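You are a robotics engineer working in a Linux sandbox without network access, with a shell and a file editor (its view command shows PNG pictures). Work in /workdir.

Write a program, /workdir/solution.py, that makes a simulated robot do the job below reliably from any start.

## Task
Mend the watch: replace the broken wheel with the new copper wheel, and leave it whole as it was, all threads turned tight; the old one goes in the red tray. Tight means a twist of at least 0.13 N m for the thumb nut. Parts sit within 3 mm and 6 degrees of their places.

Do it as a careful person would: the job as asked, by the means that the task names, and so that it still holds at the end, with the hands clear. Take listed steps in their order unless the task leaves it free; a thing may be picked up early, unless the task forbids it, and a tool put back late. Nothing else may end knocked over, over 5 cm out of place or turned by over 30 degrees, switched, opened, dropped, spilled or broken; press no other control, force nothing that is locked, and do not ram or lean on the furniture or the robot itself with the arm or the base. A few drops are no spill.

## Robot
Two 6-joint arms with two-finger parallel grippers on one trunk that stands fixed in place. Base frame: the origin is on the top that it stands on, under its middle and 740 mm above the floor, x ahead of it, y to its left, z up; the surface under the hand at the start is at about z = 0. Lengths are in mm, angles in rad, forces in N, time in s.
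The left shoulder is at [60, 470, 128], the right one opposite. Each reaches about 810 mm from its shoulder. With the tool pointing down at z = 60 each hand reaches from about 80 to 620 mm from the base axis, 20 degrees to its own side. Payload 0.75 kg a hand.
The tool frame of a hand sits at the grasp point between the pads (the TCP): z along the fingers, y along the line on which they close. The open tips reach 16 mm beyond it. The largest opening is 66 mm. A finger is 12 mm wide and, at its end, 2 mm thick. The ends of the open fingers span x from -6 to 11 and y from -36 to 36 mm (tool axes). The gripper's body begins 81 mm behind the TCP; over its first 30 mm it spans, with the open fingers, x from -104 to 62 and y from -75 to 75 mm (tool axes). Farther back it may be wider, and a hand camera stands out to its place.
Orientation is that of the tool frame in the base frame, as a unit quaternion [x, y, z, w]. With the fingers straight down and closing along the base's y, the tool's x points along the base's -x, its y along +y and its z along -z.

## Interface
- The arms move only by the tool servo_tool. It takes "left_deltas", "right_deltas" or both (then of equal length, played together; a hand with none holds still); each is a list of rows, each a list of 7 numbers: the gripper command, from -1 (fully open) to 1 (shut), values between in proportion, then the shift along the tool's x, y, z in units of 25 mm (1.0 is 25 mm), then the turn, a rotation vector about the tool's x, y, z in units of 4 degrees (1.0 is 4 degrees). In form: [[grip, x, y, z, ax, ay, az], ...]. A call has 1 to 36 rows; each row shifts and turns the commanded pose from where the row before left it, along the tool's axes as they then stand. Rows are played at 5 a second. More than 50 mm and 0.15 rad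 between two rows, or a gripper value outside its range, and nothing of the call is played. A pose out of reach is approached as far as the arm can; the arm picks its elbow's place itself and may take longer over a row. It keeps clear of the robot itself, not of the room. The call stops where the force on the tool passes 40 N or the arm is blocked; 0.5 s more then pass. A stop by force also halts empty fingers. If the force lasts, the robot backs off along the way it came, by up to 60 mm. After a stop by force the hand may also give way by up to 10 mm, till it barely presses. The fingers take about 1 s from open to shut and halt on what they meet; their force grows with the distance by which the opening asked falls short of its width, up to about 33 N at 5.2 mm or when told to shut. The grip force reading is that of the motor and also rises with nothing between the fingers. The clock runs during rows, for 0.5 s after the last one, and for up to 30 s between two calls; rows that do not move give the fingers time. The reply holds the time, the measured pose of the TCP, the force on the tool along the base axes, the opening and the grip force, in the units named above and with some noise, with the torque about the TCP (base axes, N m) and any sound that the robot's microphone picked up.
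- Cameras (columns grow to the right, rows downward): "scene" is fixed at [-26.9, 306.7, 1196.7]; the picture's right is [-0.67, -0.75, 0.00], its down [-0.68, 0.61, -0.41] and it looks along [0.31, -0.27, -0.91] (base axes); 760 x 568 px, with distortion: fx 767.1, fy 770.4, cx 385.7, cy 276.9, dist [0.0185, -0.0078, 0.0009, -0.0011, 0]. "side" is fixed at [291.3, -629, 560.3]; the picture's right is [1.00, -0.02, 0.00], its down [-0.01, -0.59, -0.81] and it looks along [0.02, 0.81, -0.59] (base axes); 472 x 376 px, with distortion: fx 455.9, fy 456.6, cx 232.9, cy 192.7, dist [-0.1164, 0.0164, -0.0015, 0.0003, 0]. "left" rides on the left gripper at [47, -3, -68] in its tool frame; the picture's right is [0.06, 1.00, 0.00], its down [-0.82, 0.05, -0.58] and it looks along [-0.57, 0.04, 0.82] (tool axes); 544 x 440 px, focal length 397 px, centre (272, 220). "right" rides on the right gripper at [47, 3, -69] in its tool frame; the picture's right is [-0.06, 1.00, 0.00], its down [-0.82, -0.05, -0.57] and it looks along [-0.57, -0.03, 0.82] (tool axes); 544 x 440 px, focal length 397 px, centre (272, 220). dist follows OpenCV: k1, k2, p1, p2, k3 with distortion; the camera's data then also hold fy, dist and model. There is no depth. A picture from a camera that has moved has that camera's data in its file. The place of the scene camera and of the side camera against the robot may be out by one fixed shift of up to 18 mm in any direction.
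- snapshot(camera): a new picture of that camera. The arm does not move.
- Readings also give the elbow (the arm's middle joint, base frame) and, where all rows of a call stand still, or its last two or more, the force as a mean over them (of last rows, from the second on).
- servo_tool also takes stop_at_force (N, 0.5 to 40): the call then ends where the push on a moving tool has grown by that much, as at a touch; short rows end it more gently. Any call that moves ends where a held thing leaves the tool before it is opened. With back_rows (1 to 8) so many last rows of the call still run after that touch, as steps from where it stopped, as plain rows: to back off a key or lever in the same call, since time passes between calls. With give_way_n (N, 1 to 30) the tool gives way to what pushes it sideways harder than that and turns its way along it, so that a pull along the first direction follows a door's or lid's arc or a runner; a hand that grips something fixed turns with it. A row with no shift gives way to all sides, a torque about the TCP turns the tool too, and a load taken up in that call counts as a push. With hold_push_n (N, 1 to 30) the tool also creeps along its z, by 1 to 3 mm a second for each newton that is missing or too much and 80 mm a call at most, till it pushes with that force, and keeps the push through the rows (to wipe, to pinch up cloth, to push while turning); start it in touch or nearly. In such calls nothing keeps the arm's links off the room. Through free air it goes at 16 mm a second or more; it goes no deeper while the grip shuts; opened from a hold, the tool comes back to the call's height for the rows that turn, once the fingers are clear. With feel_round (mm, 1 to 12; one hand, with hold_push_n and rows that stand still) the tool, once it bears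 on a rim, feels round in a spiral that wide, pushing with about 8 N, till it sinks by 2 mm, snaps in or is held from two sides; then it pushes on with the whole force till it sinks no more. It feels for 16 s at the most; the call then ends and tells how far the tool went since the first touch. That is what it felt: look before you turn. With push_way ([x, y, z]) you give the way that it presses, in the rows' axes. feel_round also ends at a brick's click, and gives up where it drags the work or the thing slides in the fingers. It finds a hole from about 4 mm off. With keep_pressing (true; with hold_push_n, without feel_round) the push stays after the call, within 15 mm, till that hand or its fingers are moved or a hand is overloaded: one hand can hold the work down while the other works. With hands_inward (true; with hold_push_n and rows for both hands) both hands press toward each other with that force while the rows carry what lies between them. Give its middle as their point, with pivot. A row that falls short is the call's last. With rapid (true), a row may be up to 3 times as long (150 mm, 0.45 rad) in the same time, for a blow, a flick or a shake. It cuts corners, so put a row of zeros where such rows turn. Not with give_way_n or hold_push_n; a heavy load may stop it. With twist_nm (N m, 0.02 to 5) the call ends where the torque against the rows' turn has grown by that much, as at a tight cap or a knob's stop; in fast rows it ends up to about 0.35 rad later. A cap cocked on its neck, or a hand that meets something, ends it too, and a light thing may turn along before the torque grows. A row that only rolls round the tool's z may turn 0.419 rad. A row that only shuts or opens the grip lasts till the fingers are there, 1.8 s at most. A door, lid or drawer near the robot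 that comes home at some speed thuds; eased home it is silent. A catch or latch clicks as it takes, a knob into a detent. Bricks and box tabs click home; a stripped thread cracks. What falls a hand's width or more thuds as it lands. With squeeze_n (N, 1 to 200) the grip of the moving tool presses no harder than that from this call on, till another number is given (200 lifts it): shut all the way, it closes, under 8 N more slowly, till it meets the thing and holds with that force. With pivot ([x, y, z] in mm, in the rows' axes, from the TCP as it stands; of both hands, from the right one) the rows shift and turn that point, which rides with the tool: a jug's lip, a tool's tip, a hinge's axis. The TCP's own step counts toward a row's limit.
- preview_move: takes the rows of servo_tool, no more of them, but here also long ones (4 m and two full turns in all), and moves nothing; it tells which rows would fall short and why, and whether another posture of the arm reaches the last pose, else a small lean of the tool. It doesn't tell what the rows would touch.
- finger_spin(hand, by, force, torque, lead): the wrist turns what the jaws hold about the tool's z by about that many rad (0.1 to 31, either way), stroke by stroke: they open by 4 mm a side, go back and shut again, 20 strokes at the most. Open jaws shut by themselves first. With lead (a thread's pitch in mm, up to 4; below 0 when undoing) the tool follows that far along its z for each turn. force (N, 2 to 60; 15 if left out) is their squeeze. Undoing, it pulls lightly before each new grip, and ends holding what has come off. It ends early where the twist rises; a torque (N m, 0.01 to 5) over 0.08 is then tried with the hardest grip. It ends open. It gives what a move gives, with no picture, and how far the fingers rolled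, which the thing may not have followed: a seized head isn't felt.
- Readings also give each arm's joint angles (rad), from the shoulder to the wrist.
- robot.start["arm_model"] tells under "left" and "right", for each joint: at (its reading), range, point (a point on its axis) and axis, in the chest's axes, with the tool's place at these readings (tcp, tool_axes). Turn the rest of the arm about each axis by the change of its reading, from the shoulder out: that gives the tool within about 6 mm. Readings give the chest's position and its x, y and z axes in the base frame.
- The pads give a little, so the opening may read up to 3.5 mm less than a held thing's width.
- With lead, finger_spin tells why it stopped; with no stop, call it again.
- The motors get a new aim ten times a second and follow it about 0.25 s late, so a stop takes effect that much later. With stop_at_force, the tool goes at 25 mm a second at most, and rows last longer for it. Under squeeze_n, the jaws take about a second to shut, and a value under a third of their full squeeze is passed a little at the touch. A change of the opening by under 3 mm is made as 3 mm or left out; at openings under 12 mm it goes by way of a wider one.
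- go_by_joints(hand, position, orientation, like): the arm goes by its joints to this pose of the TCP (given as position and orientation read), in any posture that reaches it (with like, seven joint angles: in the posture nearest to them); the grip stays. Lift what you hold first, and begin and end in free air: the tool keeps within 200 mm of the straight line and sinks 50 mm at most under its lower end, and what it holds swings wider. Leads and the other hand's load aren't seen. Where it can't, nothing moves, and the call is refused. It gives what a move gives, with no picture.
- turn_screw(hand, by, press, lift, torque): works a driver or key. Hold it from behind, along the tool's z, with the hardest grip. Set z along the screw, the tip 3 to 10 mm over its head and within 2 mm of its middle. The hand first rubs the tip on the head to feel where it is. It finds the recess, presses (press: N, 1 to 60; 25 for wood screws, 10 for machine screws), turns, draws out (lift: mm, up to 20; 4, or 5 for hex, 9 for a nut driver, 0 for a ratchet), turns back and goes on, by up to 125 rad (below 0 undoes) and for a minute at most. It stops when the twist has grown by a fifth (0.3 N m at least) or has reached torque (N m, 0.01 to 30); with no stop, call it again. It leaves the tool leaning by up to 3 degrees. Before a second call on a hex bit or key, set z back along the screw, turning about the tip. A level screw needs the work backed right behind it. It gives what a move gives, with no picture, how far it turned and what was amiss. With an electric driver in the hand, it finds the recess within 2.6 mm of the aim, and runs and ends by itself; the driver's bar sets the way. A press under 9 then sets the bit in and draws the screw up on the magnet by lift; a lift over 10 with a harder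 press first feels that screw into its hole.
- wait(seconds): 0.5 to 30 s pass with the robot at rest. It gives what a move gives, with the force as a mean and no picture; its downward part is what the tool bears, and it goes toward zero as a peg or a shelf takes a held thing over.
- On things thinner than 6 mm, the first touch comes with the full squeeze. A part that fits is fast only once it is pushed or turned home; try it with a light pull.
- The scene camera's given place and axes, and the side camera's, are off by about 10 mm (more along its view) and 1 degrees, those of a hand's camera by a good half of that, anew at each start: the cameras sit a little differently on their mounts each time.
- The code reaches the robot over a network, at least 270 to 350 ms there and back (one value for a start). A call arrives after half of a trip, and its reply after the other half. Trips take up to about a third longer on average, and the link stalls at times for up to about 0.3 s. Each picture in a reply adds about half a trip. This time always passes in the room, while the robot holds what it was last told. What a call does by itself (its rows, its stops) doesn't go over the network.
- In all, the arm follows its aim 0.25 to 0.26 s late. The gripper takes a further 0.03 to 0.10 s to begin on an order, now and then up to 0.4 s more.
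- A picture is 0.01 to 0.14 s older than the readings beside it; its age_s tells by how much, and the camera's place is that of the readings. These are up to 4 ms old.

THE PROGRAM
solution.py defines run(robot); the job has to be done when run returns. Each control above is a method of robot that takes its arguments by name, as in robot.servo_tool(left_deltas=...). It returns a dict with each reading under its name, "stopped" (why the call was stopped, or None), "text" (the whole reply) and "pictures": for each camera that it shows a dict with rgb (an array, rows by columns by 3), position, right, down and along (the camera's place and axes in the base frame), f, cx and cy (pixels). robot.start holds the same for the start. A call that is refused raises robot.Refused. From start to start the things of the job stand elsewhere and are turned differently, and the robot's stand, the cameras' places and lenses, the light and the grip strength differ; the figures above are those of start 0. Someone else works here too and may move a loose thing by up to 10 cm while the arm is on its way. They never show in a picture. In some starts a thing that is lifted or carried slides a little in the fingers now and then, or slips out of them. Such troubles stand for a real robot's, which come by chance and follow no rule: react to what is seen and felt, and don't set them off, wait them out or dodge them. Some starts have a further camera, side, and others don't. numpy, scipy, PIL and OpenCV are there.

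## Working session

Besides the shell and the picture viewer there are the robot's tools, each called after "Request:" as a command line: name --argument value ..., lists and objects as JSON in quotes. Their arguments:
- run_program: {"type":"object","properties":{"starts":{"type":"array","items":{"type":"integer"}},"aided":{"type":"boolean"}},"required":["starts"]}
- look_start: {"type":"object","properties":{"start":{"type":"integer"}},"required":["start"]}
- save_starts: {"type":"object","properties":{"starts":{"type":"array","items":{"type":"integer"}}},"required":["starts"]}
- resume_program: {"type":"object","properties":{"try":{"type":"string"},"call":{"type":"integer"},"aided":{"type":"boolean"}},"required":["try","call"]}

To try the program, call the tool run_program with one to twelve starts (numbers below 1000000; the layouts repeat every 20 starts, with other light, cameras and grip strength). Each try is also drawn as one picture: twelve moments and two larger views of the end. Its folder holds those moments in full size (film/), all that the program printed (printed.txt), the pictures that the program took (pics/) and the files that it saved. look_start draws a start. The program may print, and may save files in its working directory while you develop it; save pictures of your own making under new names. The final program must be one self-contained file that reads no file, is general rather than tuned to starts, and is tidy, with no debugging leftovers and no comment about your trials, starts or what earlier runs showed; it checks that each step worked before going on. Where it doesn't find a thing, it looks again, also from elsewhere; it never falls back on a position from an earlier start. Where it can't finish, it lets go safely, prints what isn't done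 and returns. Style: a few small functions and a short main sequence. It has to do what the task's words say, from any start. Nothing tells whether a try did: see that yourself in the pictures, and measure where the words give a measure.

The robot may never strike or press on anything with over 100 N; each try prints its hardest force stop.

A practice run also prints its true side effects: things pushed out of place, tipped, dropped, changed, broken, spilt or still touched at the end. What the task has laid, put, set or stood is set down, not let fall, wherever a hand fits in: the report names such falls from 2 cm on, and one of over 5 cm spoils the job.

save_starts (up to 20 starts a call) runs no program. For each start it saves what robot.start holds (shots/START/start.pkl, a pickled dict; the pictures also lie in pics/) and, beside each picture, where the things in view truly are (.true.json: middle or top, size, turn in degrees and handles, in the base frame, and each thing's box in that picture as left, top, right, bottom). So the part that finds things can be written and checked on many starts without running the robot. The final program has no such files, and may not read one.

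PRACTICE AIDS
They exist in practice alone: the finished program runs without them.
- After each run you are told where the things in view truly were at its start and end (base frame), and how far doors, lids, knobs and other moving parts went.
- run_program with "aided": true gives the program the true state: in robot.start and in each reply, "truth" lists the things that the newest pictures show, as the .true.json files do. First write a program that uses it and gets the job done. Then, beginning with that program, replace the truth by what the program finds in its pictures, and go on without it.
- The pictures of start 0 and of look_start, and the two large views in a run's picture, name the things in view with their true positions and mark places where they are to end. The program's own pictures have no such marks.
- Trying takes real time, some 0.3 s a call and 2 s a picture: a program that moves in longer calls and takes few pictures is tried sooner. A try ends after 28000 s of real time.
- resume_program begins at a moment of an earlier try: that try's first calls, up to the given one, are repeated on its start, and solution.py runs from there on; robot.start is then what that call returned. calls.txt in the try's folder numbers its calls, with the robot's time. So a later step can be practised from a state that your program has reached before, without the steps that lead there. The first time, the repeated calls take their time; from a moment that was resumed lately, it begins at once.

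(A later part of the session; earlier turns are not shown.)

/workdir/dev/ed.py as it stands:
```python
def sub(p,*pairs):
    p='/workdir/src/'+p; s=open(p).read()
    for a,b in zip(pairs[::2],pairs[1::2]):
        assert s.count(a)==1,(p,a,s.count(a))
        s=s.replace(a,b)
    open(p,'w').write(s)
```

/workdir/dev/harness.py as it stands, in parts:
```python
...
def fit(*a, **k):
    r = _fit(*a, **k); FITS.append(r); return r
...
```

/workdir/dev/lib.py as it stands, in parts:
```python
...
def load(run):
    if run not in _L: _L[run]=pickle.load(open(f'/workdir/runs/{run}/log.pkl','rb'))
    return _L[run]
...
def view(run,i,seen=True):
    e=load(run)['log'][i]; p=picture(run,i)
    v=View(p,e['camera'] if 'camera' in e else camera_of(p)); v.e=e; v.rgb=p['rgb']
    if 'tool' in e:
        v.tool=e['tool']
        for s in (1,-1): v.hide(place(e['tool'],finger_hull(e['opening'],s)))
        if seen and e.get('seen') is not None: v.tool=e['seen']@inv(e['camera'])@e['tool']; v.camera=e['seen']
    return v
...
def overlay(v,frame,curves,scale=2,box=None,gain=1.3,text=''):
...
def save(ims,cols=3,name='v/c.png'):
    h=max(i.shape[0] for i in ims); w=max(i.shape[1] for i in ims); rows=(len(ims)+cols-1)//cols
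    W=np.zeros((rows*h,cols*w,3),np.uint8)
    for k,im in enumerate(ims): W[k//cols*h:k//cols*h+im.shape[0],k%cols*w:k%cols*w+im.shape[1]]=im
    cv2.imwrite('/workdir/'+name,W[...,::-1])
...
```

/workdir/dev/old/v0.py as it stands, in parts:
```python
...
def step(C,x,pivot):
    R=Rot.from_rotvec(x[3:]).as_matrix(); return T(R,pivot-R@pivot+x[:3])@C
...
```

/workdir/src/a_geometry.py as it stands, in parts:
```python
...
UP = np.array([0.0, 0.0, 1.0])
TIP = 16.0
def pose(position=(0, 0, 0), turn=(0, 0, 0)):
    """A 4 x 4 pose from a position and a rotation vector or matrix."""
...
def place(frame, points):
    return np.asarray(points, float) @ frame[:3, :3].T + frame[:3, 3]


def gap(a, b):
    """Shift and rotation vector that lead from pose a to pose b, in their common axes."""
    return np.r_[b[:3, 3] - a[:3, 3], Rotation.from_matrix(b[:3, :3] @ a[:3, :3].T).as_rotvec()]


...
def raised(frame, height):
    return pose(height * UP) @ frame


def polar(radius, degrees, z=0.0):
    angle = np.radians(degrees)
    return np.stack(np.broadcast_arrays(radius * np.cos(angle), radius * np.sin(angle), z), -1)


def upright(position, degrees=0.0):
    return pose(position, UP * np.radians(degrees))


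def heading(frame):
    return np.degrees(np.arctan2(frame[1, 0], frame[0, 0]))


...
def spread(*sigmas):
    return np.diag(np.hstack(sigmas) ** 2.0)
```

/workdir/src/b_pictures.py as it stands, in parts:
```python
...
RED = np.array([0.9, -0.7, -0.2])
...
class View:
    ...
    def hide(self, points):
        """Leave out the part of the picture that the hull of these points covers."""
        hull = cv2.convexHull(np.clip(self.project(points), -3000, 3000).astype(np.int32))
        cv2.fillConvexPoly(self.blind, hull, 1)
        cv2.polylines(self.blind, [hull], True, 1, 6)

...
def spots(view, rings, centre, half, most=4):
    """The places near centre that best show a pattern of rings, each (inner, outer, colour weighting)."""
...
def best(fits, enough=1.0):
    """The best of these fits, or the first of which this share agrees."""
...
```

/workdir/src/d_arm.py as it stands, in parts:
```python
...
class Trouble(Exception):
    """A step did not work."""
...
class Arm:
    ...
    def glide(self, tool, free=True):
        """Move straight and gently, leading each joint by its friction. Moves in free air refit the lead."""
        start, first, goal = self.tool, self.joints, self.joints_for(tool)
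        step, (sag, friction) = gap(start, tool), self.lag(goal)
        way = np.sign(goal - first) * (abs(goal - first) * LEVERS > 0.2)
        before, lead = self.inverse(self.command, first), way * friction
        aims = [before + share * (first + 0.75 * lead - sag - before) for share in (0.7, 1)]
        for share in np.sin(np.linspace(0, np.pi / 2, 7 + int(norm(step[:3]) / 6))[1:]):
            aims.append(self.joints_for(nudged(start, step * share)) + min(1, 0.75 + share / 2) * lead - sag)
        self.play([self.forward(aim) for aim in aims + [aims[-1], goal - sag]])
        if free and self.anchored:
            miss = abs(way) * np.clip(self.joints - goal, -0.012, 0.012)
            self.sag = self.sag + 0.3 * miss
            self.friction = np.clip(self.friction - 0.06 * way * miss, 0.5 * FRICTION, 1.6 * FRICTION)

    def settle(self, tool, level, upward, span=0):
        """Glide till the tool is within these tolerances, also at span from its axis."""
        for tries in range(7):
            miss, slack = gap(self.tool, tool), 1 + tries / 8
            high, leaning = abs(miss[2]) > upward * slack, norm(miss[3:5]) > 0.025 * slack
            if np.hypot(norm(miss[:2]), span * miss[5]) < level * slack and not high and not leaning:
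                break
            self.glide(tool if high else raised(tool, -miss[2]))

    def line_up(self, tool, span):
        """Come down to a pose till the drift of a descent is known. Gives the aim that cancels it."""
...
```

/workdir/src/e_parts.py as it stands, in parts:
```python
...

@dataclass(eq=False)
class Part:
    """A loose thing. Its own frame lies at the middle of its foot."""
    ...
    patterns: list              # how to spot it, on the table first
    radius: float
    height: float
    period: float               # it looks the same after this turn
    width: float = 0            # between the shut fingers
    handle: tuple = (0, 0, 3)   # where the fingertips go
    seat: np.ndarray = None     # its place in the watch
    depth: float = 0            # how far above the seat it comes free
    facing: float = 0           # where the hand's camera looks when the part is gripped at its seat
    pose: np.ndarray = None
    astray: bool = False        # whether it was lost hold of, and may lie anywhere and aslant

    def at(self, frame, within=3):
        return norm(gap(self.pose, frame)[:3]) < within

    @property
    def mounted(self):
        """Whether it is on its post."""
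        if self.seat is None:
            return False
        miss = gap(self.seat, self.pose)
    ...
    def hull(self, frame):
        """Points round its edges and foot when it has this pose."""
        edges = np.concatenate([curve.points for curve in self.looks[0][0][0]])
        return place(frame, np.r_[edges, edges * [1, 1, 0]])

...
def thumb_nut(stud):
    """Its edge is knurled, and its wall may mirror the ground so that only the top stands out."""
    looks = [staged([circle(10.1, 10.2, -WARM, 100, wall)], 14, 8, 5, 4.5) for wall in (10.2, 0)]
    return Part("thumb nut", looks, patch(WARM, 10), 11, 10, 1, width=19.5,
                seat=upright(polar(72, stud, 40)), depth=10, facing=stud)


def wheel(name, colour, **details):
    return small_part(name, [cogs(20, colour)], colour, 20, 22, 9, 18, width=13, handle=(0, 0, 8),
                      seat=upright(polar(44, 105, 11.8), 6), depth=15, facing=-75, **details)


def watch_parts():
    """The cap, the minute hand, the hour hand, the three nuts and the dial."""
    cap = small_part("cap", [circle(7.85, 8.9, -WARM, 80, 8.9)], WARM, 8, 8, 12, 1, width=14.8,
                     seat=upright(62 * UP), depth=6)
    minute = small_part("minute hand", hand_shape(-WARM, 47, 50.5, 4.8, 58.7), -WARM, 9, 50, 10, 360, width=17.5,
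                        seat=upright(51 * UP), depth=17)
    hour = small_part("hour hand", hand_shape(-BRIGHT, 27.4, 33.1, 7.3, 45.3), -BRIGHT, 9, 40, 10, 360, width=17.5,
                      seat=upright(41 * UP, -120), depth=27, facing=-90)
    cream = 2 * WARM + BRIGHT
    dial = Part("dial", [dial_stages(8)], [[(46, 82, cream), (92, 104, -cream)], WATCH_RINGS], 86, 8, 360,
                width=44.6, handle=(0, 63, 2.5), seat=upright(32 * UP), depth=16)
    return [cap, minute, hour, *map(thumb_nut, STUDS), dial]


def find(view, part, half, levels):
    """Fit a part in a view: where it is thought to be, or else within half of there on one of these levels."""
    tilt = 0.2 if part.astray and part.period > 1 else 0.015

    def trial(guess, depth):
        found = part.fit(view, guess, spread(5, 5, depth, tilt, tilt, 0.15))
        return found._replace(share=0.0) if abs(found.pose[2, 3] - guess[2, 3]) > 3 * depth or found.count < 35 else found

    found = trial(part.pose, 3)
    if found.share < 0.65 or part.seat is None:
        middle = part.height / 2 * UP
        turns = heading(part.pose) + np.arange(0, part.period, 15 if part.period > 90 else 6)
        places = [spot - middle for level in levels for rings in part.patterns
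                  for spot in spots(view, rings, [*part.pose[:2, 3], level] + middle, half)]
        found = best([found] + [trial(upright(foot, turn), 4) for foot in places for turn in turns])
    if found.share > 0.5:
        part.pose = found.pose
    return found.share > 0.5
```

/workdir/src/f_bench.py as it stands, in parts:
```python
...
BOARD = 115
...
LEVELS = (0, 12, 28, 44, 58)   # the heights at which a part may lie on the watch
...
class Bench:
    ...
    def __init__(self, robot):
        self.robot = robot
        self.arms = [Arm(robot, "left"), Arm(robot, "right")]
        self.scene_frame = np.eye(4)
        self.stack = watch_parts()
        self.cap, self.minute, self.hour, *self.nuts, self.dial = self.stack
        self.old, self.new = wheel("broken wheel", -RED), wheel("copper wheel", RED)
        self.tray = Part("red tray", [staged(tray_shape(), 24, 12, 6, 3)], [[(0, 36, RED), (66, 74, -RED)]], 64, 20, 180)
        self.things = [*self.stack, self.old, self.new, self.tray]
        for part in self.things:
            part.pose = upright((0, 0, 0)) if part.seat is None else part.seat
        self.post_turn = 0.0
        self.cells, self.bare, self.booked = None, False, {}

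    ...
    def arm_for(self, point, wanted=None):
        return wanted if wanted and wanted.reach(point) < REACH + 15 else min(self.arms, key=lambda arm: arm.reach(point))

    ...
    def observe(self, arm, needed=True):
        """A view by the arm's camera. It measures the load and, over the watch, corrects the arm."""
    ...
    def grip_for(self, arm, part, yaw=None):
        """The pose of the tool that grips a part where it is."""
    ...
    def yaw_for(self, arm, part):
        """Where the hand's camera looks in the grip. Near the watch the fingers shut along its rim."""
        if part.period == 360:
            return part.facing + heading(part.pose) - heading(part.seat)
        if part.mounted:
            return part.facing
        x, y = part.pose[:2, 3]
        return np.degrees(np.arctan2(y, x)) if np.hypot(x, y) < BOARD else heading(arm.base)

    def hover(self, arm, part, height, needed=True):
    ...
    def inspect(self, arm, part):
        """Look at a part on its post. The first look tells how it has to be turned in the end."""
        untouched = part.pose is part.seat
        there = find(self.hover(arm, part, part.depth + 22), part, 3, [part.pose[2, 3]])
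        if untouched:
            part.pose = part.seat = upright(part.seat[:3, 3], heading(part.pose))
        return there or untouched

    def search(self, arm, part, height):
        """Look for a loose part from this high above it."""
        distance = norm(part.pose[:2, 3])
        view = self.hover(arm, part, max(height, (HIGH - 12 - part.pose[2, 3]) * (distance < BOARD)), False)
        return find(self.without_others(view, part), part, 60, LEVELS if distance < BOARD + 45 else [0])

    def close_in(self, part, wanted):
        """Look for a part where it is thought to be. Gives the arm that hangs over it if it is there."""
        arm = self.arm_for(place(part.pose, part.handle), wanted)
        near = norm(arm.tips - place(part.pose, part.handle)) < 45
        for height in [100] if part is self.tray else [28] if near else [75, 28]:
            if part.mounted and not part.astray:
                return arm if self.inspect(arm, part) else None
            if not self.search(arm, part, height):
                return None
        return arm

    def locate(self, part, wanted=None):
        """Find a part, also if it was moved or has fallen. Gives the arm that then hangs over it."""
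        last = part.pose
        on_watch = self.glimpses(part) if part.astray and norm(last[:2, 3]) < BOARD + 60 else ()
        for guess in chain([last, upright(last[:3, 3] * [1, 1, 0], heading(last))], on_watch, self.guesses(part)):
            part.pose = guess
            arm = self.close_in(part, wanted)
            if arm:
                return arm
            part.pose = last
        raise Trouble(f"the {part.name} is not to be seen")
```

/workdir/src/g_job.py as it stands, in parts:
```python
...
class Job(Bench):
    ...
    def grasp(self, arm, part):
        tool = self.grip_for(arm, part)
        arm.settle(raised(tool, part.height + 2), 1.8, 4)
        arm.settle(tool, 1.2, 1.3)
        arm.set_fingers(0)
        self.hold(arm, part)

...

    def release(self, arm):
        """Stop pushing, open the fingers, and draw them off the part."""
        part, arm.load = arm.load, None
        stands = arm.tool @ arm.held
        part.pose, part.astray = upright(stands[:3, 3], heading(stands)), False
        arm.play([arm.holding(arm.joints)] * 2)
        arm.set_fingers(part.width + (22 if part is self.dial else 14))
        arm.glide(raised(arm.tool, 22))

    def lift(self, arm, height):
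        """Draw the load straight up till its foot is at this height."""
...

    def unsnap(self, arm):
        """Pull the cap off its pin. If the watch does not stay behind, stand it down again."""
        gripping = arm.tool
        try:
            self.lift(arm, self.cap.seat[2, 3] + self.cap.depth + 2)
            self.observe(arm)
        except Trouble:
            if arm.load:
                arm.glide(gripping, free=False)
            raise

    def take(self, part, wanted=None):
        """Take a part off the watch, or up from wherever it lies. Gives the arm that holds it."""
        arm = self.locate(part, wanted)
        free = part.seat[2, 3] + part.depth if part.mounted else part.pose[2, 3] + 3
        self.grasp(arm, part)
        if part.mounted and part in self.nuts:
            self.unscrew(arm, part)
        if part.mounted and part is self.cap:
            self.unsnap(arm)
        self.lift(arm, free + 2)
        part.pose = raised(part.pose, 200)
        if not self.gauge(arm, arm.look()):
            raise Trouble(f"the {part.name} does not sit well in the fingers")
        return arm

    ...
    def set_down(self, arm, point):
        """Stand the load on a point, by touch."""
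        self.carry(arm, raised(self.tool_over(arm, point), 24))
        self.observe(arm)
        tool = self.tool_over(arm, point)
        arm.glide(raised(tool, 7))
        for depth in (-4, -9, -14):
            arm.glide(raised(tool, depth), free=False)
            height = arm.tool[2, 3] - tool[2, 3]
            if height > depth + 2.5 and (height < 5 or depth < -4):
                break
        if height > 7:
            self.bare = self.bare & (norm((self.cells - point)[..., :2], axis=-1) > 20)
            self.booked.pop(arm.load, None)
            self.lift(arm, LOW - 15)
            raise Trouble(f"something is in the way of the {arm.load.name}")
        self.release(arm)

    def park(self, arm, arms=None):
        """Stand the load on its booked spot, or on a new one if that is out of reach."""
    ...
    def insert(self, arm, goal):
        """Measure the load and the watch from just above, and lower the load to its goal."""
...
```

```bash
cd /workdir; cat > dev/t27.py <<'EOF'
exec(open('/workdir/dev/lib.py').read())
import collections
for f in sorted(glob.glob('/workdir/runs/02[012]_*/log.pkl')):
    run=f.split('/')[-2]; L=pickle.load(open(f,'rb'))['log']; last={}
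    for i,e in enumerate(L):
        for t in e['r'].get('truth') or []:
            n=t['name']
            if n in('thumb nut',): continue
            c=np.array(t['centre'])
            if n in last and n in ('red tray','copper wheel','leaflet') and norm((c-last[n][0])[:2])>15 and c[2]<12 and last[n][0][2]<12: print(run,i,n,last[n][0],'->',c,'yaw',last[n][1],t['yaw'],e['tag'])
            elif n in last and norm((c-last[n][0])[:2])>15 and c[2]<12 and last[n][0][2]<12: print(run,i,n,last[n][0],'->',c,'yaw',last[n][1],t['yaw'],e['tag'])
            last[n]=(c,t['yaw'])
EOF
python3 dev/t27.py | cut -c1-200 | head -50
```

```text
Traceback (most recent call last):
  File "/workdir/dev/t27.py", line 9, in <module>
    c=np.array(t['centre'])
               ~^^^^^^^^^^
KeyError: 'centre'
```

```bash
cd /workdir; sed -i "s/if n in('thumb nut',): continue/if n in('thumb nut',) or 'centre' not in t: continue/" dev/t27.py; python3 dev/t27.py | cut -c1-200 | head -50
```

```text
Traceback (most recent call last):
  File "/workdir/dev/t27.py", line 12, in <module>
    last[n]=(c,t['yaw'])
               ~^^^^^^^
KeyError: 'yaw'
```

```bash
cd /workdir; sed -i "s/t\['yaw'\]/t.get('yaw')/g" dev/t27.py; python3 dev/t27.py | cut -c1-200 | head -50
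```

```text
020_start0 2 green plug [407. 518.   6.] -> [407. 562.   6.] yaw -90.0 -90.0 go<use<prepare
020_start0 2 green plug [407. 562.   6.] -> [407. 603.   6.] yaw -90.0 -90.0 go<use<prepare
020_start0 3 green plug [407. 603.   6.] -> [407. 518.   6.] yaw -90.0 -90.0 go<use<prepare
020_start0 3 green plug [407. 518.   6.] -> [407. 562.   6.] yaw -90.0 -90.0 go<use<prepare
020_start0 3 green plug [407. 562.   6.] -> [407. 603.   6.] yaw -90.0 -90.0 go<use<prepare
020_start0 4 green plug [407. 603.   6.] -> [407. 518.   6.] yaw -90.0 -90.0 find_mount<prepare<attempt
020_start0 4 green plug [407. 518.   6.] -> [407. 562.   6.] yaw -90.0 -90.0 find_mount<prepare<attempt
020_start0 4 green plug [407. 562.   6.] -> [407. 603.   6.] yaw -90.0 -90.0 find_mount<prepare<attempt
020_start0 5 green plug [407. 603.   6.] -> [407. 518.   6.] yaw -90.0 -90.0 find_mount<prepare<attempt
020_start0 5 green plug [407. 518.   6.] -> [407. 562.   6.] yaw -90.0 -90.0 find_mount<prepare<attempt
020_start0 5 green plug [407. 562.   6.] -> [407. 603.   6.] yaw -90.0 -90.0 find_mount<prepare<attempt
020_start0 6 green plug [407. 603.   6.] -> [407. 518.   6.] yaw -90.0 -90.0 overviews<find_watch<prepare
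020_start0 6 green plug [407. 518.   6.] -> [407. 562.   6.] yaw -90.0 -90.0 overviews<find_watch<prepare
020_start0 6 green plug [407. 562.   6.] -> [407. 603.   6.] yaw -90.0 -90.0 overviews<find_watch<prepare
020_start0 7 green plug [407. 603.   6.] -> [407. 518.   6.] yaw -90.0 -90.0 go<travel<calibrate
020_start0 19 green plug [407. 518.   6.] -> [407. 562.   6.] yaw -90.0 -90.0 go<use<calibrate
020_start0 19 green plug [407. 562.   6.] -> [407. 603.   6.] yaw -90.0 -90.0 go<use<calibrate
020_start0 20 green plug [407. 603.   6.] -> [407. 518.   6.] yaw -90.0 -90.0 go<travel<calibrate
020_start0 23 green plug [407. 518.   6.] -> [407. 562.   6.] yaw -90.0 -90.0 go<travel<calibrate
020_start0 24 green plug [407. 562.   6.] -> [407. 518.   6.] yaw -90.0 -90.0 anchor<travel<calibrate
020_start0 24 green plug [407. 518.   6.] -> [407. 562.   6.] yaw -90.0 -90.0 anchor<travel<calibrate
020_start0 25 green plug [407. 562.   6.] -> [407. 518.   6.] yaw -90.0 -90.0 calibrate<prepare<attempt
020_start0 25 green plug [407. 518.   6.] -> [407. 562.   6.] yaw -90.0 -90.0 calibrate<prepare<attempt
020_start0 26 green plug [407. 562.   6.] -> [407. 518.   6.] yaw -90.0 -90.0 go<travel<calibrate
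020_start0 32 green plug [407. 518.   6.] -> [407. 562.   6.] yaw -90.0 -90.0 go<use<overviews
020_start0 32 green plug [407. 562.   6.] -> [407. 603.   6.] yaw -90.0 -90.0 go<use<overviews
020_start0 33 green plug [407. 603.   6.] -> [407. 518.   6.] yaw -90.0 -90.0 overviews<prepare<attempt
020_start0 33 green plug [407. 518.   6.] -> [407. 562.   6.] yaw -90.0 -90.0 overviews<prepare<attempt
020_start0 33 green plug [407. 562.   6.] -> [407. 603.   6.] yaw -90.0 -90.0 overviews<prepare<attempt
020_start0 34 green plug [407. 603.   6.] -> [407. 518.   6.] yaw -90.0 -90.0 overviews<guesses<prepare
020_start0 34 green plug [407. 518.   6.] -> [407. 562.   6.] yaw -90.0 -90.0 overviews<guesses<prepare
020_start0 34 green plug [407. 562.   6.] -> [407. 603.   6.] yaw -90.0 -90.0 overviews<guesses<prepare
020_start0 35 green plug [407. 603.   6.] -> [407. 518.   6.] yaw -90.0 -90.0 overviews<guesses<prepare
020_start0 35 green plug [407. 518.   6.] -> [407. 562.   6.] yaw -90.0 -90.0 overviews<guesses<prepare
020_start0 35 green plug [407. 562.   6.] -> [407. 603.   6.] yaw -90.0 -90.0 overviews<guesses<prepare
020_start0 47 green plug [407. 603.   6.] -> [407. 518.   6.] yaw -90.0 -90.0 go<travel<carry
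020_start0 98 green plug [407. 518.   6.] -> [407. 562.   6.] yaw -90.0 -90.0 go<use<hover
020_start0 98 green plug [407. 562.   6.] -> [407. 603.   6.] yaw -90.0 -90.0 go<use<hover
020_start0 99 green plug [407. 603.   6.] -> [407. 518.   6.] yaw -90.0 -90.0 go<travel<hover
020_start1 2 green lead [286. 440.   2.] -> [286. 525.   2.] yaw None None go<use<prepare
020_start1 2 green plug [407. 418.   6.] -> [407. 462.   6.] yaw -90.0 -90.0 go<use<prepare
020_start1 2 green plug [407. 462.   6.] -> [407. 503.   6.] yaw -90.0 -90.0 go<use<prepare
020_start1 3 green lead [286. 525.   2.] -> [286. 440.   2.] yaw None None go<use<prepare
020_start1 3 green lead [286. 440.   2.] -> [286. 525.   2.] yaw None None go<use<prepare
020_start1 3 green plug [407. 503.   6.] -> [407. 462.   6.] yaw -90.0 -90.0 go<use<prepare
020_start1 3 green plug [407. 462.   6.] -> [407. 503.   6.] yaw -90.0 -90.0 go<use<prepare
020_start1 4 green lead [286. 525.   2.] -> [286. 440.   2.] yaw None None find_mount<prepare<attempt
020_start1 4 green lead [286. 440.   2.] -> [286. 525.   2.] yaw None None find_mount<prepare<attempt
020_start1 4 green plug [407. 503.   6.] -> [407. 462.   6.] yaw -90.0 -90.0 find_mount<prepare<attempt
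020_start1 4 green plug [407. 462.   6.] -> [407. 503.   6.] yaw -90.0 -90.0 find_mount<prepare<attemptTraceback (most recent call last):
  File "/workdir/dev/t27.py", line 11, in <module>
    elif n in last and norm((c-last[n][0])[:2])>15 and c[2]<12 and last[n][0][2]<12: print(run,i,n,last[n][0],'->',c,'yaw',last[n][1],t.get('yaw'),e['tag'])
                                                                                     ~~~~~^^^^^^^^^^^^^^^^^^^^^^^^^^^^^^^^^^^^^^^^^^^^^^^^^^^^^^^^^^^^^^^^^^
BrokenPipeError: [Errno 32] Broken pipe
```

```bash
cd /workdir; sed -i "s/if n in('thumb nut',) or/if sum(u['name']==n for u in e['r']['truth'])>1 or 'plug' in n or 'lead' in n or n in('thumb nut',) or/; s/02\[012\]/02[0123]/" dev/t27.py; python3 dev/t27.py 2>&1| cut -c1-200 | head -30
```

```text
021_start10 462 copper wheel [118.  58.   9.] -> [100. 133.   9.] yaw 115.0 101.0 go<travel<hover
023_start201 397 long minute hand [164. -75.   5.] -> [164. -58.   5.] yaw -90.0 -89.0 set_fingers<grasp<take
023_start201 416 long minute hand [165. -59.   5.] -> [154. -74.   5.] yaw -89.0 -74.0 set_fingers<free_hand<let_go
023_start202 258 long minute hand [213. -29.   5.] -> [139. -16.   5.] yaw -89.0 -89.0 glide<settle<grasp
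```

```bash
cd /workdir; cp -r src dev/old/src_023; python3 - <<'EOF'
import sys; sys.path.insert(0,'/workdir/dev')
from ed import sub
sub('d_arm.py',
'''        for share in np.sin(np.linspace(0, np.pi / 2, 7 + int(norm(step[:3]) / 6))[1:]):''',
'''        for share in np.sin(np.linspace(0, np.pi / 2, 7 + int(norm(step[:3]) / 6 + norm(step[3:]) / 0.1))[1:]):''',
'''            if np.hypot(norm(miss[:2]), span * miss[5]) < level * slack and not high and not leaning:
                break
''',
'''            if np.hypot(norm(miss[:2]), span * miss[5]) < level * slack and not high and not leaning:
                break
            if tries > 1 and miss[2] < -upward - 4:
                raise Trouble(f"something is in the way of the {self.side} hand")
''')
sub('e_parts.py',
'''    facing: float = 0           # where the hand's camera looks when the part is gripped at its seat
''',
'''    facing: float = 0           # where the hand's camera looks when the part is gripped at its seat
    turns: tuple = (0,)         # the turns from its last heading at which to look for it
    proof: int = 66             # how many of its edge points have to be found to know it anywhere
''',
'''    astray: bool = False        # whether it was lost hold of, and may lie anywhere and aslant
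''',
'''    astray: bool = False        # whether it was lost hold of, and may lie anywhere and aslant
    misses: int = 0             # how often the fingers have failed to get it where it lies
''',
'''                seat=upright(polar(72, stud, 40)), depth=10, facing=stud)''',
'''                seat=upright(polar(72, stud, 40)), depth=10, facing=stud, proof=72)''',
'''                      seat=upright(polar(44, 105, 11.8), 6), depth=15, facing=-75, **details)''',
'''                      seat=upright(polar(44, 105, 11.8), 6), depth=15, facing=-75, turns=(0, 6, 12), proof=63)''',
'''def wheel(name, colour, **details):''','''def wheel(name, colour):''',
'''                     seat=upright(62 * UP), depth=6)''','''                     seat=upright(62 * UP), depth=6, proof=57)''',
'''                        seat=upright(51 * UP), depth=17)''','''                        seat=upright(51 * UP), depth=17, turns=ALL_ROUND, proof=75)''',
'''depth=27, facing=-90)''','''depth=27, facing=-90, turns=ALL_ROUND)''',
'''seat=upright(32 * UP), depth=16)''','''seat=upright(32 * UP), depth=16, turns=(0, -10, 10))''',
'''@dataclass(eq=False)
class Part:''','''ALL_ROUND = tuple(range(0, 360, 15))


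@dataclass(eq=False)
class Part:''',
'''def find(view, part, half, levels):''',
'''def may_rest(position):
    """Whether a small part can lie at this height: on the watch, or on the board or the table beside it."""
    return position[2] > 6 if norm(position[:2]) < 92 else -7 < position[2] < 15


def find(view, part, half, levels):''',
'''        return found._replace(share=0.0) if abs(found.pose[2, 3] - guess[2, 3]) > 3 * depth or found.count < 35 else found

    found = trial(part.pose, 3)
    if found.share < 0.65 or part.seat is None:
        middle = part.height / 2 * UP
        turns = heading(part.pose) + np.arange(0, part.period, 15 if part.period > 90 else 6)
''','''        likely = abs(found.pose[2, 3] - guess[2, 3]) < 3 * depth and found.pose[2, 2] > 0.8 and found.count >= count
        return found if likely and (may_rest(found.pose[:3, 3]) or not part.astray) else found._replace(share=0.0)

    found = trial(part.pose, 3, 35)
    if found.share < 0.65 or part.seat is None:
        middle, count = part.height / 2 * UP, part.proof if part.astray else 35
''',
'''    def trial(guess, depth):''','''    def trial(guess, depth, count):''',
'''        found = best([found] + [trial(upright(foot, turn), 4) for foot in places for turn in turns])''',
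'''        found = best([found] + [trial(upright(foot, heading(part.pose) + turn), 4, count)
                                for foot in places for turn in part.turns])''')
sub('f_bench.py',
'''[[(0, 36, RED), (66, 74, -RED)]], 64, 20, 180)''','''[[(0, 36, RED), (66, 74, -RED)]],
                         64, 20, 180, turns=ALL_ROUND[:12])''',
'''        if part.period == 360:
            return part.facing + heading(part.pose) - heading(part.seat)
        if part.mounted:
            return part.facing
        x, y = part.pose[:2, 3]
        return np.degrees(np.arctan2(y, x)) if np.hypot(x, y) < BOARD else heading(arm.base)
''','''        dodge = (0, 35, -35)[part.misses % 3] * (part.astray and part is not self.dial)
        if part.period == 360:
            return part.facing + heading(part.pose) - heading(part.seat) + dodge
        if part.mounted:
            return part.facing
        x, y = part.pose[:2, 3]
        return dodge + (np.degrees(np.arctan2(y, x)) if np.hypot(x, y) < BOARD else heading(arm.base))
''',
'''        """Look for a part where it is thought to be. Gives the arm that hangs over it if it is there."""
        arm = self.arm_for(place(part.pose, part.handle), wanted)
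        near = norm(arm.tips - place(part.pose, part.handle)) < 45
        for height in [100] if part is self.tray else [28] if near else [75, 28]:
            if part.mounted and not part.astray:
                return arm if self.inspect(arm, part) else None
            if not self.search(arm, part, height):
                return None
        return arm
''','''        """Look at a part till it is where it was thought to be. Gives the arm that then hangs over it."""
        arm = self.arm_for(place(part.pose, part.handle), wanted)
        if part is self.tray:
            return arm if self.search(arm, part, 100) else None
        near = norm(arm.tips - place(part.pose, part.handle)) < 45
        for height in (75, 28, 28, 28)[int(near):]:
            if part.mounted and not part.astray:
                return arm if self.inspect(arm, part) else None
            expected = self.grip_for(arm, part)
            if not self.search(arm, part, height):
                return None
            change = gap(expected, self.grip_for(arm, part))
            if height < 75 and norm(change[:3]) < 12 and norm(change[3:]) < 0.3:
                return arm
        return None
''')
sub('g_job.py',
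'''        tool = self.grip_for(arm, part)
        arm.settle(raised(tool, part.height + 2), 1.8, 4)
''','''        tool = self.grip_for(arm, part)
        part.misses += 1
        arm.settle(raised(tool, part.height + 2), 1.8, 4)
''',
'''        part.pose, part.astray = upright(stands[:3, 3], heading(stands)), False
''','''        part.pose, part.astray, part.misses = upright(stands[:3, 3], heading(stands)), astray, part.misses * astray
''',
'''    def release(self, arm):''','''    def release(self, arm, astray=False):''',
'''    def unsnap(self, arm):
        """Pull the cap off its pin. If the watch does not stay behind, stand it down again."""
        gripping = arm.tool
        try:
            self.lift(arm, self.cap.seat[2, 3] + self.cap.depth + 2)
            self.observe(arm)
        except Trouble:
            if arm.load:
                arm.glide(gripping, free=False)
            raise
''','''    def pull(self, arm, height):
        """Lift what was just gripped. If it sticks, or the watch comes along with the cap, leave it as it was."""
        gripping = arm.tool
        try:
            self.lift(arm, height)
            if arm.load is self.cap and self.cap.mounted:
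                self.observe(arm)
        except Trouble:
            if arm.load:
                arm.glide(gripping, free=False)
                self.release(arm, astray=True)
            raise
''',
'''        if part.mounted and part is self.cap:
            self.unsnap(arm)
        self.lift(arm, free + 2)
''','''        self.pull(arm, free + 2)
''',
'''            self.release(arm)
            part.astray = True
''','''            self.release(arm, astray=True)
''')
EOF
cat > dev/t28.py <<'EOF'
# replay astray finds offline with the present find()
exec(open('/workdir/dev/lib.py').read())
import re
from multiprocessing import Pool
def cases():
    num=lambda s:np.array(s.split(),float); out=[]
    for f in sorted(glob.glob('/workdir/runs/023_*/out.txt')):
        run=f.split('/')[-2]; astray=False
        for l in open(f):
            l=l.strip()
            if l.startswith('DROP'): astray=True; drop=l
            if l.startswith(('> release','=== STEP')): astray=False
            if ' PIC ' in l: idx=int(l.split()[0][1:]); tag=l.split()[-1]
            m=re.match(r'find (.*?) (True|False) fits (\d+) best ([\d.]+)/(\d+) \[(.*?)\] h(\S+) l(\S+) ?(?:TRUE \[(.*?)\] h(\S+) tilt(\d+))?',l)
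            if m and astray and int(m[3])>2 and m[9] and m[1]!='red tray':
                out.append((run,idx,m[1],m[2],num(m[6]),float(m[7]),num(m[9]),float(m[10]),int(m[11]),tag))
    return out
def one(c):
    run,idx,name,ok,p,h,t,th,tilt,tag=c
    v=view(run,idx); P={x.name:x for x in watch_parts()+[wheel('broken wheel',-RED)]}[name]; P.astray=True
    gl='glimpses' in tag
    P.pose=upright((0,0,0),0) if gl else upright(np.r_[place(v.tool,TIP*UP)[:2],0],0)
    d=norm(P.pose[:2,3])
    r=find(v,P,BOARD if gl else 60,LEVELS if d<BOARD+45 else [0])
    cl=lambda ok,q:'-' if not ok else 'T' if norm(q-t)<9 else 'F'
    return name,cl(ok=='True',p),cl(r,P.pose[:3,3]),run,idx,P.pose[:3,3],t,tilt
if __name__=='__main__':
    import collections
    C=cases(); R=Pool(os.cpu_count()).map(one,C,4)
    print(sorted(collections.Counter(r[:3] for r in R).items()))
    for r in R:
        if r[2]=='F' or (r[1]=='T' and r[2]!='T'): print(*r)
EOF
nproc; time OMP_NUM_THREADS=1 python3 dev/t28.py
```

```text
2
[(('broken wheel', '-', '-'), 18), (('broken wheel', 'F', '-'), 2), (('broken wheel', 'T', '-'), 2), (('broken wheel', 'T', 'T'), 8), (('cap', '-', '-'), 23), (('cap', '-', 'F'), 9), (('cap', 'F', '-'), 6), (('cap', 'F', 'F'), 5), (('cap', 'T', '-'), 3), (('cap', 'T', 'F'), 1), (('cap', 'T', 'T'), 7), (('dial', '-', '-'), 10), (('dial', '-', 'F'), 1), (('dial', 'F', 'F'), 1), (('dial', 'T', '-'), 7), (('dial', 'T', 'T'), 3), (('hour hand', '-', '-'), 3), (('hour hand', '-', 'F'), 1), (('hour hand', 'F', '-'), 5), (('hour hand', 'F', 'F'), 2), (('hour hand', 'T', 'T'), 12), (('minute hand', '-', '-'), 16), (('minute hand', 'F', '-'), 22), (('minute hand', 'F', 'F'), 1), (('minute hand', 'F', 'T'), 1), (('minute hand', 'T', '-'), 3), (('minute hand', 'T', 'T'), 3), (('thumb nut',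 '-', '-'), 29), (('thumb nut', '-', 'T'), 1), (('thumb nut', 'F', '-'), 42), (('thumb nut', 'F', 'F'), 2), (('thumb nut', 'F', 'T'), 9), (('thumb nut', 'T', '-'), 8), (('thumb nut', 'T', 'T'), 14)]
cap - F 023_start200 55 [ 40.76 -46.36  66.86] [-45.  -2.  14.] 88
cap - F 023_start200 57 [ 40.78 -46.24  66.96] [-45.  -2.  14.] 88
cap F F 023_start200 61 [ 17.17 -33.33  69.18] [-45.  -2.  14.] 88
cap - F 023_start200 65 [17.68 54.25 66.36] [-45.  -2.  14.] 88
cap - F 023_start200 78 [ 22.48 -42.1   67.58] [-45.  -2.  14.] 88
cap - F 023_start200 96 [-167.7  -193.05   -0.62] [-45.  -2.  14.] 88
dial T - 023_start200 415 [-18.39  66.29   0.  ] [-1.  2. 49.] 0
broken wheel T - 023_start200 473 [-16.48  56.05   0.  ] [-15.   48.   24.5] 41
cap F F 023_start201 57 [35.07 44.94 65.82] [-44.  21.  12.] 180
cap F F 023_start201 65 [35.35 45.04 66.57] [-44.  21.  12.] 180
cap T - 023_start201 85 [0. 0. 0.] [-44.  21.  12.] 180
cap - F 023_start201 92 [23.77 42.57 69.21] [-44.  21.  12.] 180
minute hand T - 023_start201 169 [-19.52  -2.61   0.  ] [ 0.  -0.4 51. ] 14
thumb nut T - 023_start201 268 [40.18 63.65  0.  ] [55. 87.  8.] 180
thumb nut F F 023_start201 372 [ 34.43 -62.08  36.88] [-166.  -16.    0.] 0
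dial T - 023_start201 515 [-15.95  69.81   0.  ] [-1.  4. 49.] 0
minute hand T - 023_start202 96 [-15.36   1.51   0.  ] [ 1.  0. 50.] 16
dial T - 023_start203 435 [-18.86  71.23   0.  ] [-1.  7. 49.] 0
cap T - 023_start204 56 [ 7.88 -6.83  0.  ] [-15.  22.  18.] 99
cap F F 023_start204 60 [34.34 47.16 66.97] [-15.  22.  18.] 99
cap T - 023_start204 77 [-15.11  22.2    0.  ] [-16.  22.  18.] 100
thumb nut T - 023_start204 340 [-90.68  -1.33   0.  ] [-119.    -2.8    6. ] 90
thumb nut T - 023_start204 349 [-89.61  -1.38   0.  ] [-119.    -2.8    6. ] 90
thumb nut T - 023_start204 364 [-96.52  -2.03   0.  ] [-119.    -2.8    6. ] 90
dial T - 023_start204 464 [0. 0. 0.] [-1. 18. 44.] 17
hour hand F F 023_start205 157 [ 27.45 -47.97  55.05] [-100.4   50.8   29. ] 62
hour hand F F 023_start205 161 [ 29.44 -63.25  51.16] [-100.4   50.8   29. ] 62
hour hand - F 023_start205 165 [ 37.83 -71.83  31.55] [-100.4   50.8   29. ] 62
cap T F 023_start206 58 [31.08 45.74 66.58] [-22.  35.  40.] 0
thumb nut T - 023_start206 341 [ 24.51 -41.93   0.  ] [ 15. -14.  17.] 0
broken wheel T - 023_start206 437 [-33.16  24.99   0.  ] [-45.   31.   12.5] 0
minute hand F F 023_start208 95 [ 1.17 26.36 41.14] [56.  22.3 29. ] 122
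thumb nut F F 023_start208 271 [-71.74  -0.95  40.33] [ 37.1 -62.1  40. ] 0
thumb nut T - 023_start208 385 [-168.01   -6.11    0.  ] [-172.    58.3    0. ] 0
dial T - 023_start208 489 [0. 0. 0.] [-31.  90.  29.] 20
dial T - 023_start210 435 [-18.56  76.95   0.  ] [-2. 13. 49.] 0
cap - F 023_start211 56 [40.12 45.28 69.29] [-53.  11.  14.] 88
cap - F 023_start211 58 [40.27 45.29 69.13] [-53.  11.  14.] 88
cap F F 023_start211 70 [ 39.87 -35.07  69.69] [-53.  11.  14.] 88
cap - F 023_start211 83 [ 23.87 -42.18  69.21] [-53.  11.  14.] 88
dial - F 023_start211 467 [ 1.96 74.93 34.75] [ 0.  0. 32.] 0
dial F F 023_start211 473 [ 2.8  74.91 35.25] [ 0.  0. 32.] 0
minute hand T - 023_start216 94 [-116.42  -43.14    0.  ] [-139.8  -31.2    0. ] 0
thumb nut T - 023_start216 246 [-89.88  -0.57   0.  ] [-121.    0.    6.] 90
thumb nut T - 023_start216 261 [-96.54  -0.42   0.  ] [-121.    0.    6.] 90
dial T - 023_start216 347 [-16.25 139.48   0.  ] [10. 87. 29.] 20
real	1m33.605s
user	3m2.600s
sys	0m1.671s
```

```bash
cd /workdir; for x in 201:268 206:341 206:437 201:169 202:96 216:94 206:58; do r=${x%:*}; i=${x#*:}; grep -A40 "#$i PIC" runs/023_start$r/out.txt | grep "find " | head -3 | sed "s/  */ /g; s/^/$x/" | cut -c1-170; done; sed -n 1,400p <(python3 dev/t26.py) | awk '/== thumb nut/{on=1} on' | grep low | cut -c1-150 | head -30
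```

```text
201:268 find thumb nut True fits 28 best 0.68/68 [53.5 86.7 8.4] h-21.8 l0.3 TRUE [55. 87. 8.] h-53 tilt180
201:268 find thumb nut True fits 2 best 0.70/70 [53.5 86.6 8.7] h-21.8 l0.3 TRUE [55. 87. 8.] h-53 tilt180
201:268 find thumb nut True fits 2 best 0.78/78 [52.3 84.2 13.5] h-21.7 l0.8 TRUE [55. 87. 8.] h-53 tilt180
206:341 find thumb nut True fits 39 best 0.91/53 [ 15.2 -15.1 15.4] h-0.1 l0.0 TRUE [ 15. -14. 17.] h-113 tilt0
206:341 find thumb nut True fits 2 best 0.65/65 [ 14.6 -14.3 18.3] h-0.1 l0.3 TRUE [ 15. -14. 17.] h-113 tilt0
206:437 find broken wheel True fits 46 best 0.65/78 [-44.6 31.9 11.5] h26.2 l0.7 TRUE [-45. 31. 12.5] h45 tilt0
206:437 find broken wheel True fits 1 best 0.73/88 [-153.6 -6.8 -1.1] h-120.6 l0.1 TRUE [-153. -7. 0.5] h-102 tilt0
206:437 find broken wheel True fits 1 best 0.75/89 [-153.2 -6.9 -1. ] h-120.7 l0.2 TRUE [-153. -7. 0.5] h-102 tilt0
201:169 find minute hand True fits 481 best 0.94/113 [ 0.4 -0.1 55.1] h-0.7 l13.6 TRUE [ 0. -0.4 51. ] h1 tilt14
201:169 find minute hand True fits 1 best 0.97/116 [-0.1 -0.2 55.4] h-0.7 l14.1 TRUE [ 0. -0.4 51. ] h1 tilt14
202:96 find minute hand True fits 481 best 0.97/116 [ 0.2 -0. 55.7] h-1.0 l14.9 TRUE [ 1. 0. 50.] h0 tilt16
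202:96 find minute hand True fits 1 best 0.95/114 [-0.2 -0.1 56.2] h-1.1 l15.6 TRUE [ 1. 0. 50.] h0 tilt16
216:94 find minute hand True fits 481 best 1.00/39 [-138.8 -30.2 -2.8] h119.7 l2.9 TRUE [-139.8 -31.2 0. ] h122 tilt0
216:94 find minute hand True fits 1 best 0.78/93 [-140.2 -28.3 -5.1] h122.2 l2.7 TRUE [-139.8 -31.2 0. ] h122 tilt0
206:58 find cap True fits 21 best 0.84/67 [-21.3 33.9 41. ] h-0.0 l0.1 TRUE [-22. 35. 40.] h0 tilt0
206:58 find cap True fits 1 best 0.79/63 [-21.4 34.1 40.6] h0.0 l0.1 TRUE [-22. 35. 40.] h0 tilt0
206:58 find minute hand True fits 1 best 0.96/115 [ 0.3 0. 50.4] h-0.1 l0.4 TRUE [ 0. 0. 51.] h0 tilt0
== thumb nut 306 good shares low: [0.52, 0.54, 0.56, 0.56, 0.59, 0.6, 0.61, 0.61, 0.62, 0.65, 0.68, 0.7] median 0.9
   low start106 684 hover<inspect n 1 0.7 70 [ 37.1 -61.8  41.4] h -180.0 l 0.2 err 3 -161 tilt 29
   low start109 491 hover<search n 3 0.54 54 [-145.8  100.7   -5.5] h 124.7 l 0.3 err 7 169 tilt 0
   low start109 500 hover<search n 3 0.6 60 [-146.2  100.8   -4.8] h 124.7 l 0.3 err 6 169 tilt 0
   low start118 543 hover<search n 2 0.61 61 [-206.1  -87.7   -5.3] h -105.6 l 0.1 err 8 172 tilt 0
   low start118 748 hover<search n 2 0.61 61 [-206.1  -87.6   -5.1] h -105.6 l 0.3 err 7 172 tilt 0
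   low start201 268 hover<search n 28 0.68 68 [53.5 86.7  8.4] h -21.8 l 0.3 err 2 31 tilt 180
   low start201 270 hover<search n 2 0.7 70 [53.5 86.6  8.7] h -21.8 l 0.3 err 2 31 tilt 180
   low start204 340 hover<search n 36 0.56 56 [-115.9   -2.3    9.3] h -30.3 l 0.2 err 5 149 tilt 90
   low start204 349 hover<search n 36 0.56 56 [-115.8   -2.4    9.6] h -30.3 l 0.3 err 5 149 tilt 90
   low start204 364 hover<search n 32 0.52 52 [-115.    -2.3   12. ] h -30.3 l 0.1 err 7 149 tilt 90
   low start206 346 hover<search n 2 0.65 65 [ 14.6 -14.3  18.3] h -0.1 l 0.3 err 1 113 tilt 0
   low start216 246 hover<search n 30 0.62 62 [-1.193e+02  1.000e-01  5.600e+00] h -27.1 l 0.2 err 2 153 tilt 90
   low start216 261 hover<search n 32 0.59 59 [-119.3    0.2    4.7] h -27.2 l 0.2 err 2 153 tilt 90
```

```bash
cd /workdir; python3 - <<'EOF'
import sys; sys.path.insert(0,'/workdir/dev')
from ed import sub
sub('e_parts.py',
'''    def trial(guess, depth, count):''','''    def trial(guess, depth, proof):''',
'''        likely = abs(found.pose[2, 3] - guess[2, 3]) < 3 * depth and found.pose[2, 2] > 0.8 and found.count >= count
        return found if likely and (may_rest(found.pose[:3, 3]) or not part.astray) else found._replace(share=0.0)
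''','''        clear = found.count >= (35 if found.share > 0.9 else max(35, proof))
        likely = abs(found.pose[2, 3] - guess[2, 3]) < 3 * depth and found.pose[2, 2] > 0.8
        return found if clear and likely and (may_rest(found.pose[:3, 3]) or not part.astray) else found._replace(share=0.0)
''',
'''    found = trial(part.pose, 3, 35)''','''    found = trial(part.pose, 3, 0)''',
'''        middle, count = part.height / 2 * UP, part.proof if part.astray else 35
''','''        middle, proof = part.height / 2 * UP, part.astray * (part.proof - 5 * part.misses)
''',
'''turn), 4, count)''','''turn), 4, proof)''',
'''# how often the fingers have failed to get it where it lies''','''# how often it was sought or reached for in vain since it was set down''')
sub('f_bench.py','''            part.pose = last
        raise Trouble''','''            part.pose = last
        part.misses += 1
        raise Trouble''')
EOF
cat > dev/t29.py <<'EOF'
exec(open('/workdir/dev/lib.py').read())
for run,idx,name,c in [('201',169,'minute hand',(0,0)),('202',96,'minute hand',(0,0)),('216',94,'minute hand',(-110,-30)),('206',58,'cap',(-22,30)),('206',341,'thumb nut',(25,-40)),('206',437,'broken wheel',(-30,30))]:
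  for dx in (0,1.3,-7):
    v=view('023_start'+run,idx); W=watch_parts(); P={x.name:x for x in W+[wheel('broken wheel',-RED)]}[name]; P.astray=True
    if name in('cap','minute hand'):
        for n in W[3:6]: v.hide(n.hull(n.pose if n.pose is not None else n.seat))
    P.pose=upright((c[0]+dx,c[1],0),0)
    print(run,idx,name,find(v,P,60,LEVELS),P.pose[:3,3],heading(P.pose), [np.round(spots(v,P.patterns[0],[c[0]+dx,c[1],l+5],60)[:,:2]).tolist() for l in (44,58)] if dx==0 else '')
EOF
python3 dev/t29.py
```

```text
201 169 minute hand True [ 0.39 -0.07 55.12] -0.676400277178169 [[[3.0, 1.0], [44.0, 1.0], [-14.0, 26.0], [39.0, -25.0]], [[0.0, 1.0], [-26.0, 22.0], [31.0, 2.0], [28.0, -24.0]]]
201 169 minute hand True [ 0.7  -0.05 54.94] 60.71465587965251 
201 169 minute hand True [ 0.39 -0.07 55.12] -0.676400277178169 
202 96 minute hand True [ 0.25 -0.02 55.66] -1.05196442701352 [[[3.0, 1.0], [43.0, -3.0], [-19.0, 24.0], [-17.0, -26.0]], [[1.0, 1.0], [-25.0, 21.0], [31.0, -4.0], [-44.0, -5.0]]]
202 96 minute hand True [ 0.24 -0.01 55.66] -1.070101229851816 
202 96 minute hand True [ 0.25 -0.02 55.66] -1.05196442701352 
216 94 minute hand True [-138.91  -30.19   -2.21] 119.99858889824532 [[[-89.0, -65.0], [-147.0, -33.0], [-79.0, -30.0], [-56.0, -11.0]], [[-98.0, -64.0], [-149.0, -34.0], [-86.0, -31.0], [-63.0, -13.0]]]
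216 94 minute hand True [-138.89  -30.2    -2.3 ] 119.99602608538541 
216 94 minute hand True [-138.91  -30.19   -2.21] 119.99858889824532 
206 58 cap True [-21.25  33.83  41.23] 0.0017570672416095852 [[[-19.0, 31.0], [13.0, 9.0], [-13.0, -8.0], [-52.0, 69.0]], [[-17.0, 27.0], [13.0, 7.0], [-12.0, -10.0], [-51.0, 58.0]]]
206 58 cap True [-21.29  33.85  41.15] 0.002149556123969401 
206 58 cap True [-21.25  33.83  41.23] 0.0017570672416095852 
206 341 thumb nut True [ 15.16 -15.01  15.72] -0.0018204377111360865 [[[10.0, -10.0], [44.0, -99.0], [66.0, 0.0], [81.0, -69.0]], [[85.0, 3.0], [9.0, -9.0], [40.0, -88.0], [67.0, -57.0]]]
206 341 thumb nut True [ 15.25 -15.08  15.35] -0.0021241696906173567 
206 341 thumb nut True [ 15.16 -15.01  15.72] -0.0018204377111360865 
206 437 broken wheel False [-30.  30.   0.] 0.0 [[[-33.0, 23.0], [-39.0, -24.0], [8.0, 46.0]], [[-27.0, 20.0], [-86.0, -27.0], [-31.0, -24.0], [12.0, 38.0]]]
206 437 broken wheel False [-28.7  30.    0. ] 0.0 
206 437 broken wheel False [-37.  30.   0.] 0.0 
```

```bash
cd /workdir; cat > dev/t29.py <<'EOF'
exec(open('/workdir/dev/lib.py').read())
v=view('023_start206',437); P=wheel('broken wheel',-RED)
for l in (0,12,28):
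  for s in spots(v,P.patterns[0],[-30,30,l+4.5],60):
    for t in (0,6,12):
        f=P.fit(v,upright(s-4.5*UP,t),spread(5,5,4,.2,.2,.15)); print(l,s,t,round(f.share,2),f.count,f.pose[:3,3])
save([overlay(v,upright((-44.6,31.9,11.5),26.2),P.looks[0][0][0],1)],1)
EOF
python3 dev/t29.py; grep -B12 "#437 PIC" runs/023_start206/out.txt | sed 's/  */ /g' | cut -c1-150
```

```text
0 [-53.   38.    4.5] 0 0.25 30 [-50.9   35.19   2.35]
0 [-53.   38.    4.5] 6 0.23 28 [-51.16  36.35   7.27]
0 [-53.   38.    4.5] 12 0.27 32 [-48.78  36.53   3.04]
0 [ 9.  71.   4.5] 0 0.23 23 [10.82 79.5   2.12]
0 [ 9.  71.   4.5] 6 0.18 18 [11.19 78.54  1.87]
0 [ 9.  71.   4.5] 12 0.14 14 [11.96 77.32  2.18]
12 [-47.   35.   16.5] 0 0.32 38 [-47.85  33.84  10.21]
12 [-47.   35.   16.5] 6 0.32 38 [-47.34  33.14  11.14]
12 [-47.   35.   16.5] 12 0.29 35 [-44.83  34.15  12.53]
12 [-57.  -30.   16.5] 0 0.07 8 [-57.16 -30.76  11.43]
12 [-57.  -30.   16.5] 6 0.09 10 [-58.65 -32.57  11.02]
12 [-57.  -30.   16.5] 12 0.08 9 [-56.62 -33.41  12.23]
12 [ 7.  65.  16.5] 0 0.2 21 [ 9.51 73.41 14.29]
12 [ 7.  65.  16.5] 6 0.23 27 [ 7.04 73.81 15.25]
12 [ 7.  65.  16.5] 12 0.15 16 [ 8.2  70.95 13.17]
28 [-41.   29.   32.5] 0 0.32 38 [-43.62  29.47  22.24]
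28 [-41.   29.   32.5] 6 0.61 73 [-44.08  31.51  13.07]
28 [-41.   29.   32.5] 12 0.61 73 [-44.17  31.59  12.84]
28 [-48.  -27.   32.5] 0 0.09 10 [-49.96 -28.2   30.74]
28 [-48.  -27.   32.5] 6 0.07 7 [-49.49 -28.48  29.51]
28 [-48.  -27.   32.5] 12 0.11 11 [-49.59 -27.55  25.86]
28 [ 4.  56.  32.5] 0 0.16 15 [ 4.85 58.   27.25]
28 [ 4.  56.  32.5] 6 0.12 11 [ 3.91 58.3  26.77]
28 [ 4.  56.  32.5] 12 0.12 11 [ 5.75 58.33 26.11]
 #430 r t977 anchor<travel [ 50.6 -161.8 105.7] y-1 l0.6 c [3. 1. 7.] F [-10. -10. -4.] Tz 0.0 o 66.0 stops so far: 2, the hardest at 41 N
 #431 PIC right observe<hover<search
 find red tray True fits 13 best 0.96/192 [ 89. -162.6 -2.2] h170.9 l2.5 TRUE [ 88. -163. 0.] h171 tilt0
 > take broken wheel right
 > locate broken wheel right
 #432 r t981 go<use [ -56.7 -535.3 185. ] y-1 l0.0 c [-0. 1. 7.] F [8. 0. 1.] Tz 0.0 o 66.0 stops so far: 2, the hardest at 41 N
 #433 l t988 go<travel [-33.1 25.1 103.6] y144 l0.6 c [ 2. -4. 5.] F [-6. 7. -2.] Tz 0.03 o 28.1 stops so far: 2, the hardest at 41 N
 #434 l t989 anchor<travel [-32.9 24.9 102.4] y144 l0.4 c [ 2. -4. 7.] F [-4. 7. 0.] Tz -0.03 o 28.1 stops so far: 2, the hardest at 41 N
 #435 PIC left observe<hover<search
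 sight True fits 1 best 0.77/163 moved [0. 0.2 0.7] [-0. -0. -0.3]
 find broken wheel True fits 1 best 0.66/79 [-45.7 32.6 8.6] h26.2 l0.7 TRUE [-45. 31. 12.5] h45 tilt0
 #436 l t991 go<travel [-33.1 24.8 100.9] y144 l0.2 c [ 0. -2. 4.] F [-1. 1. 2.] Tz 0.01 o 28.1 stops so far: 2, the hardest at 41 N
 #437 PIC left observe<hover<search
```

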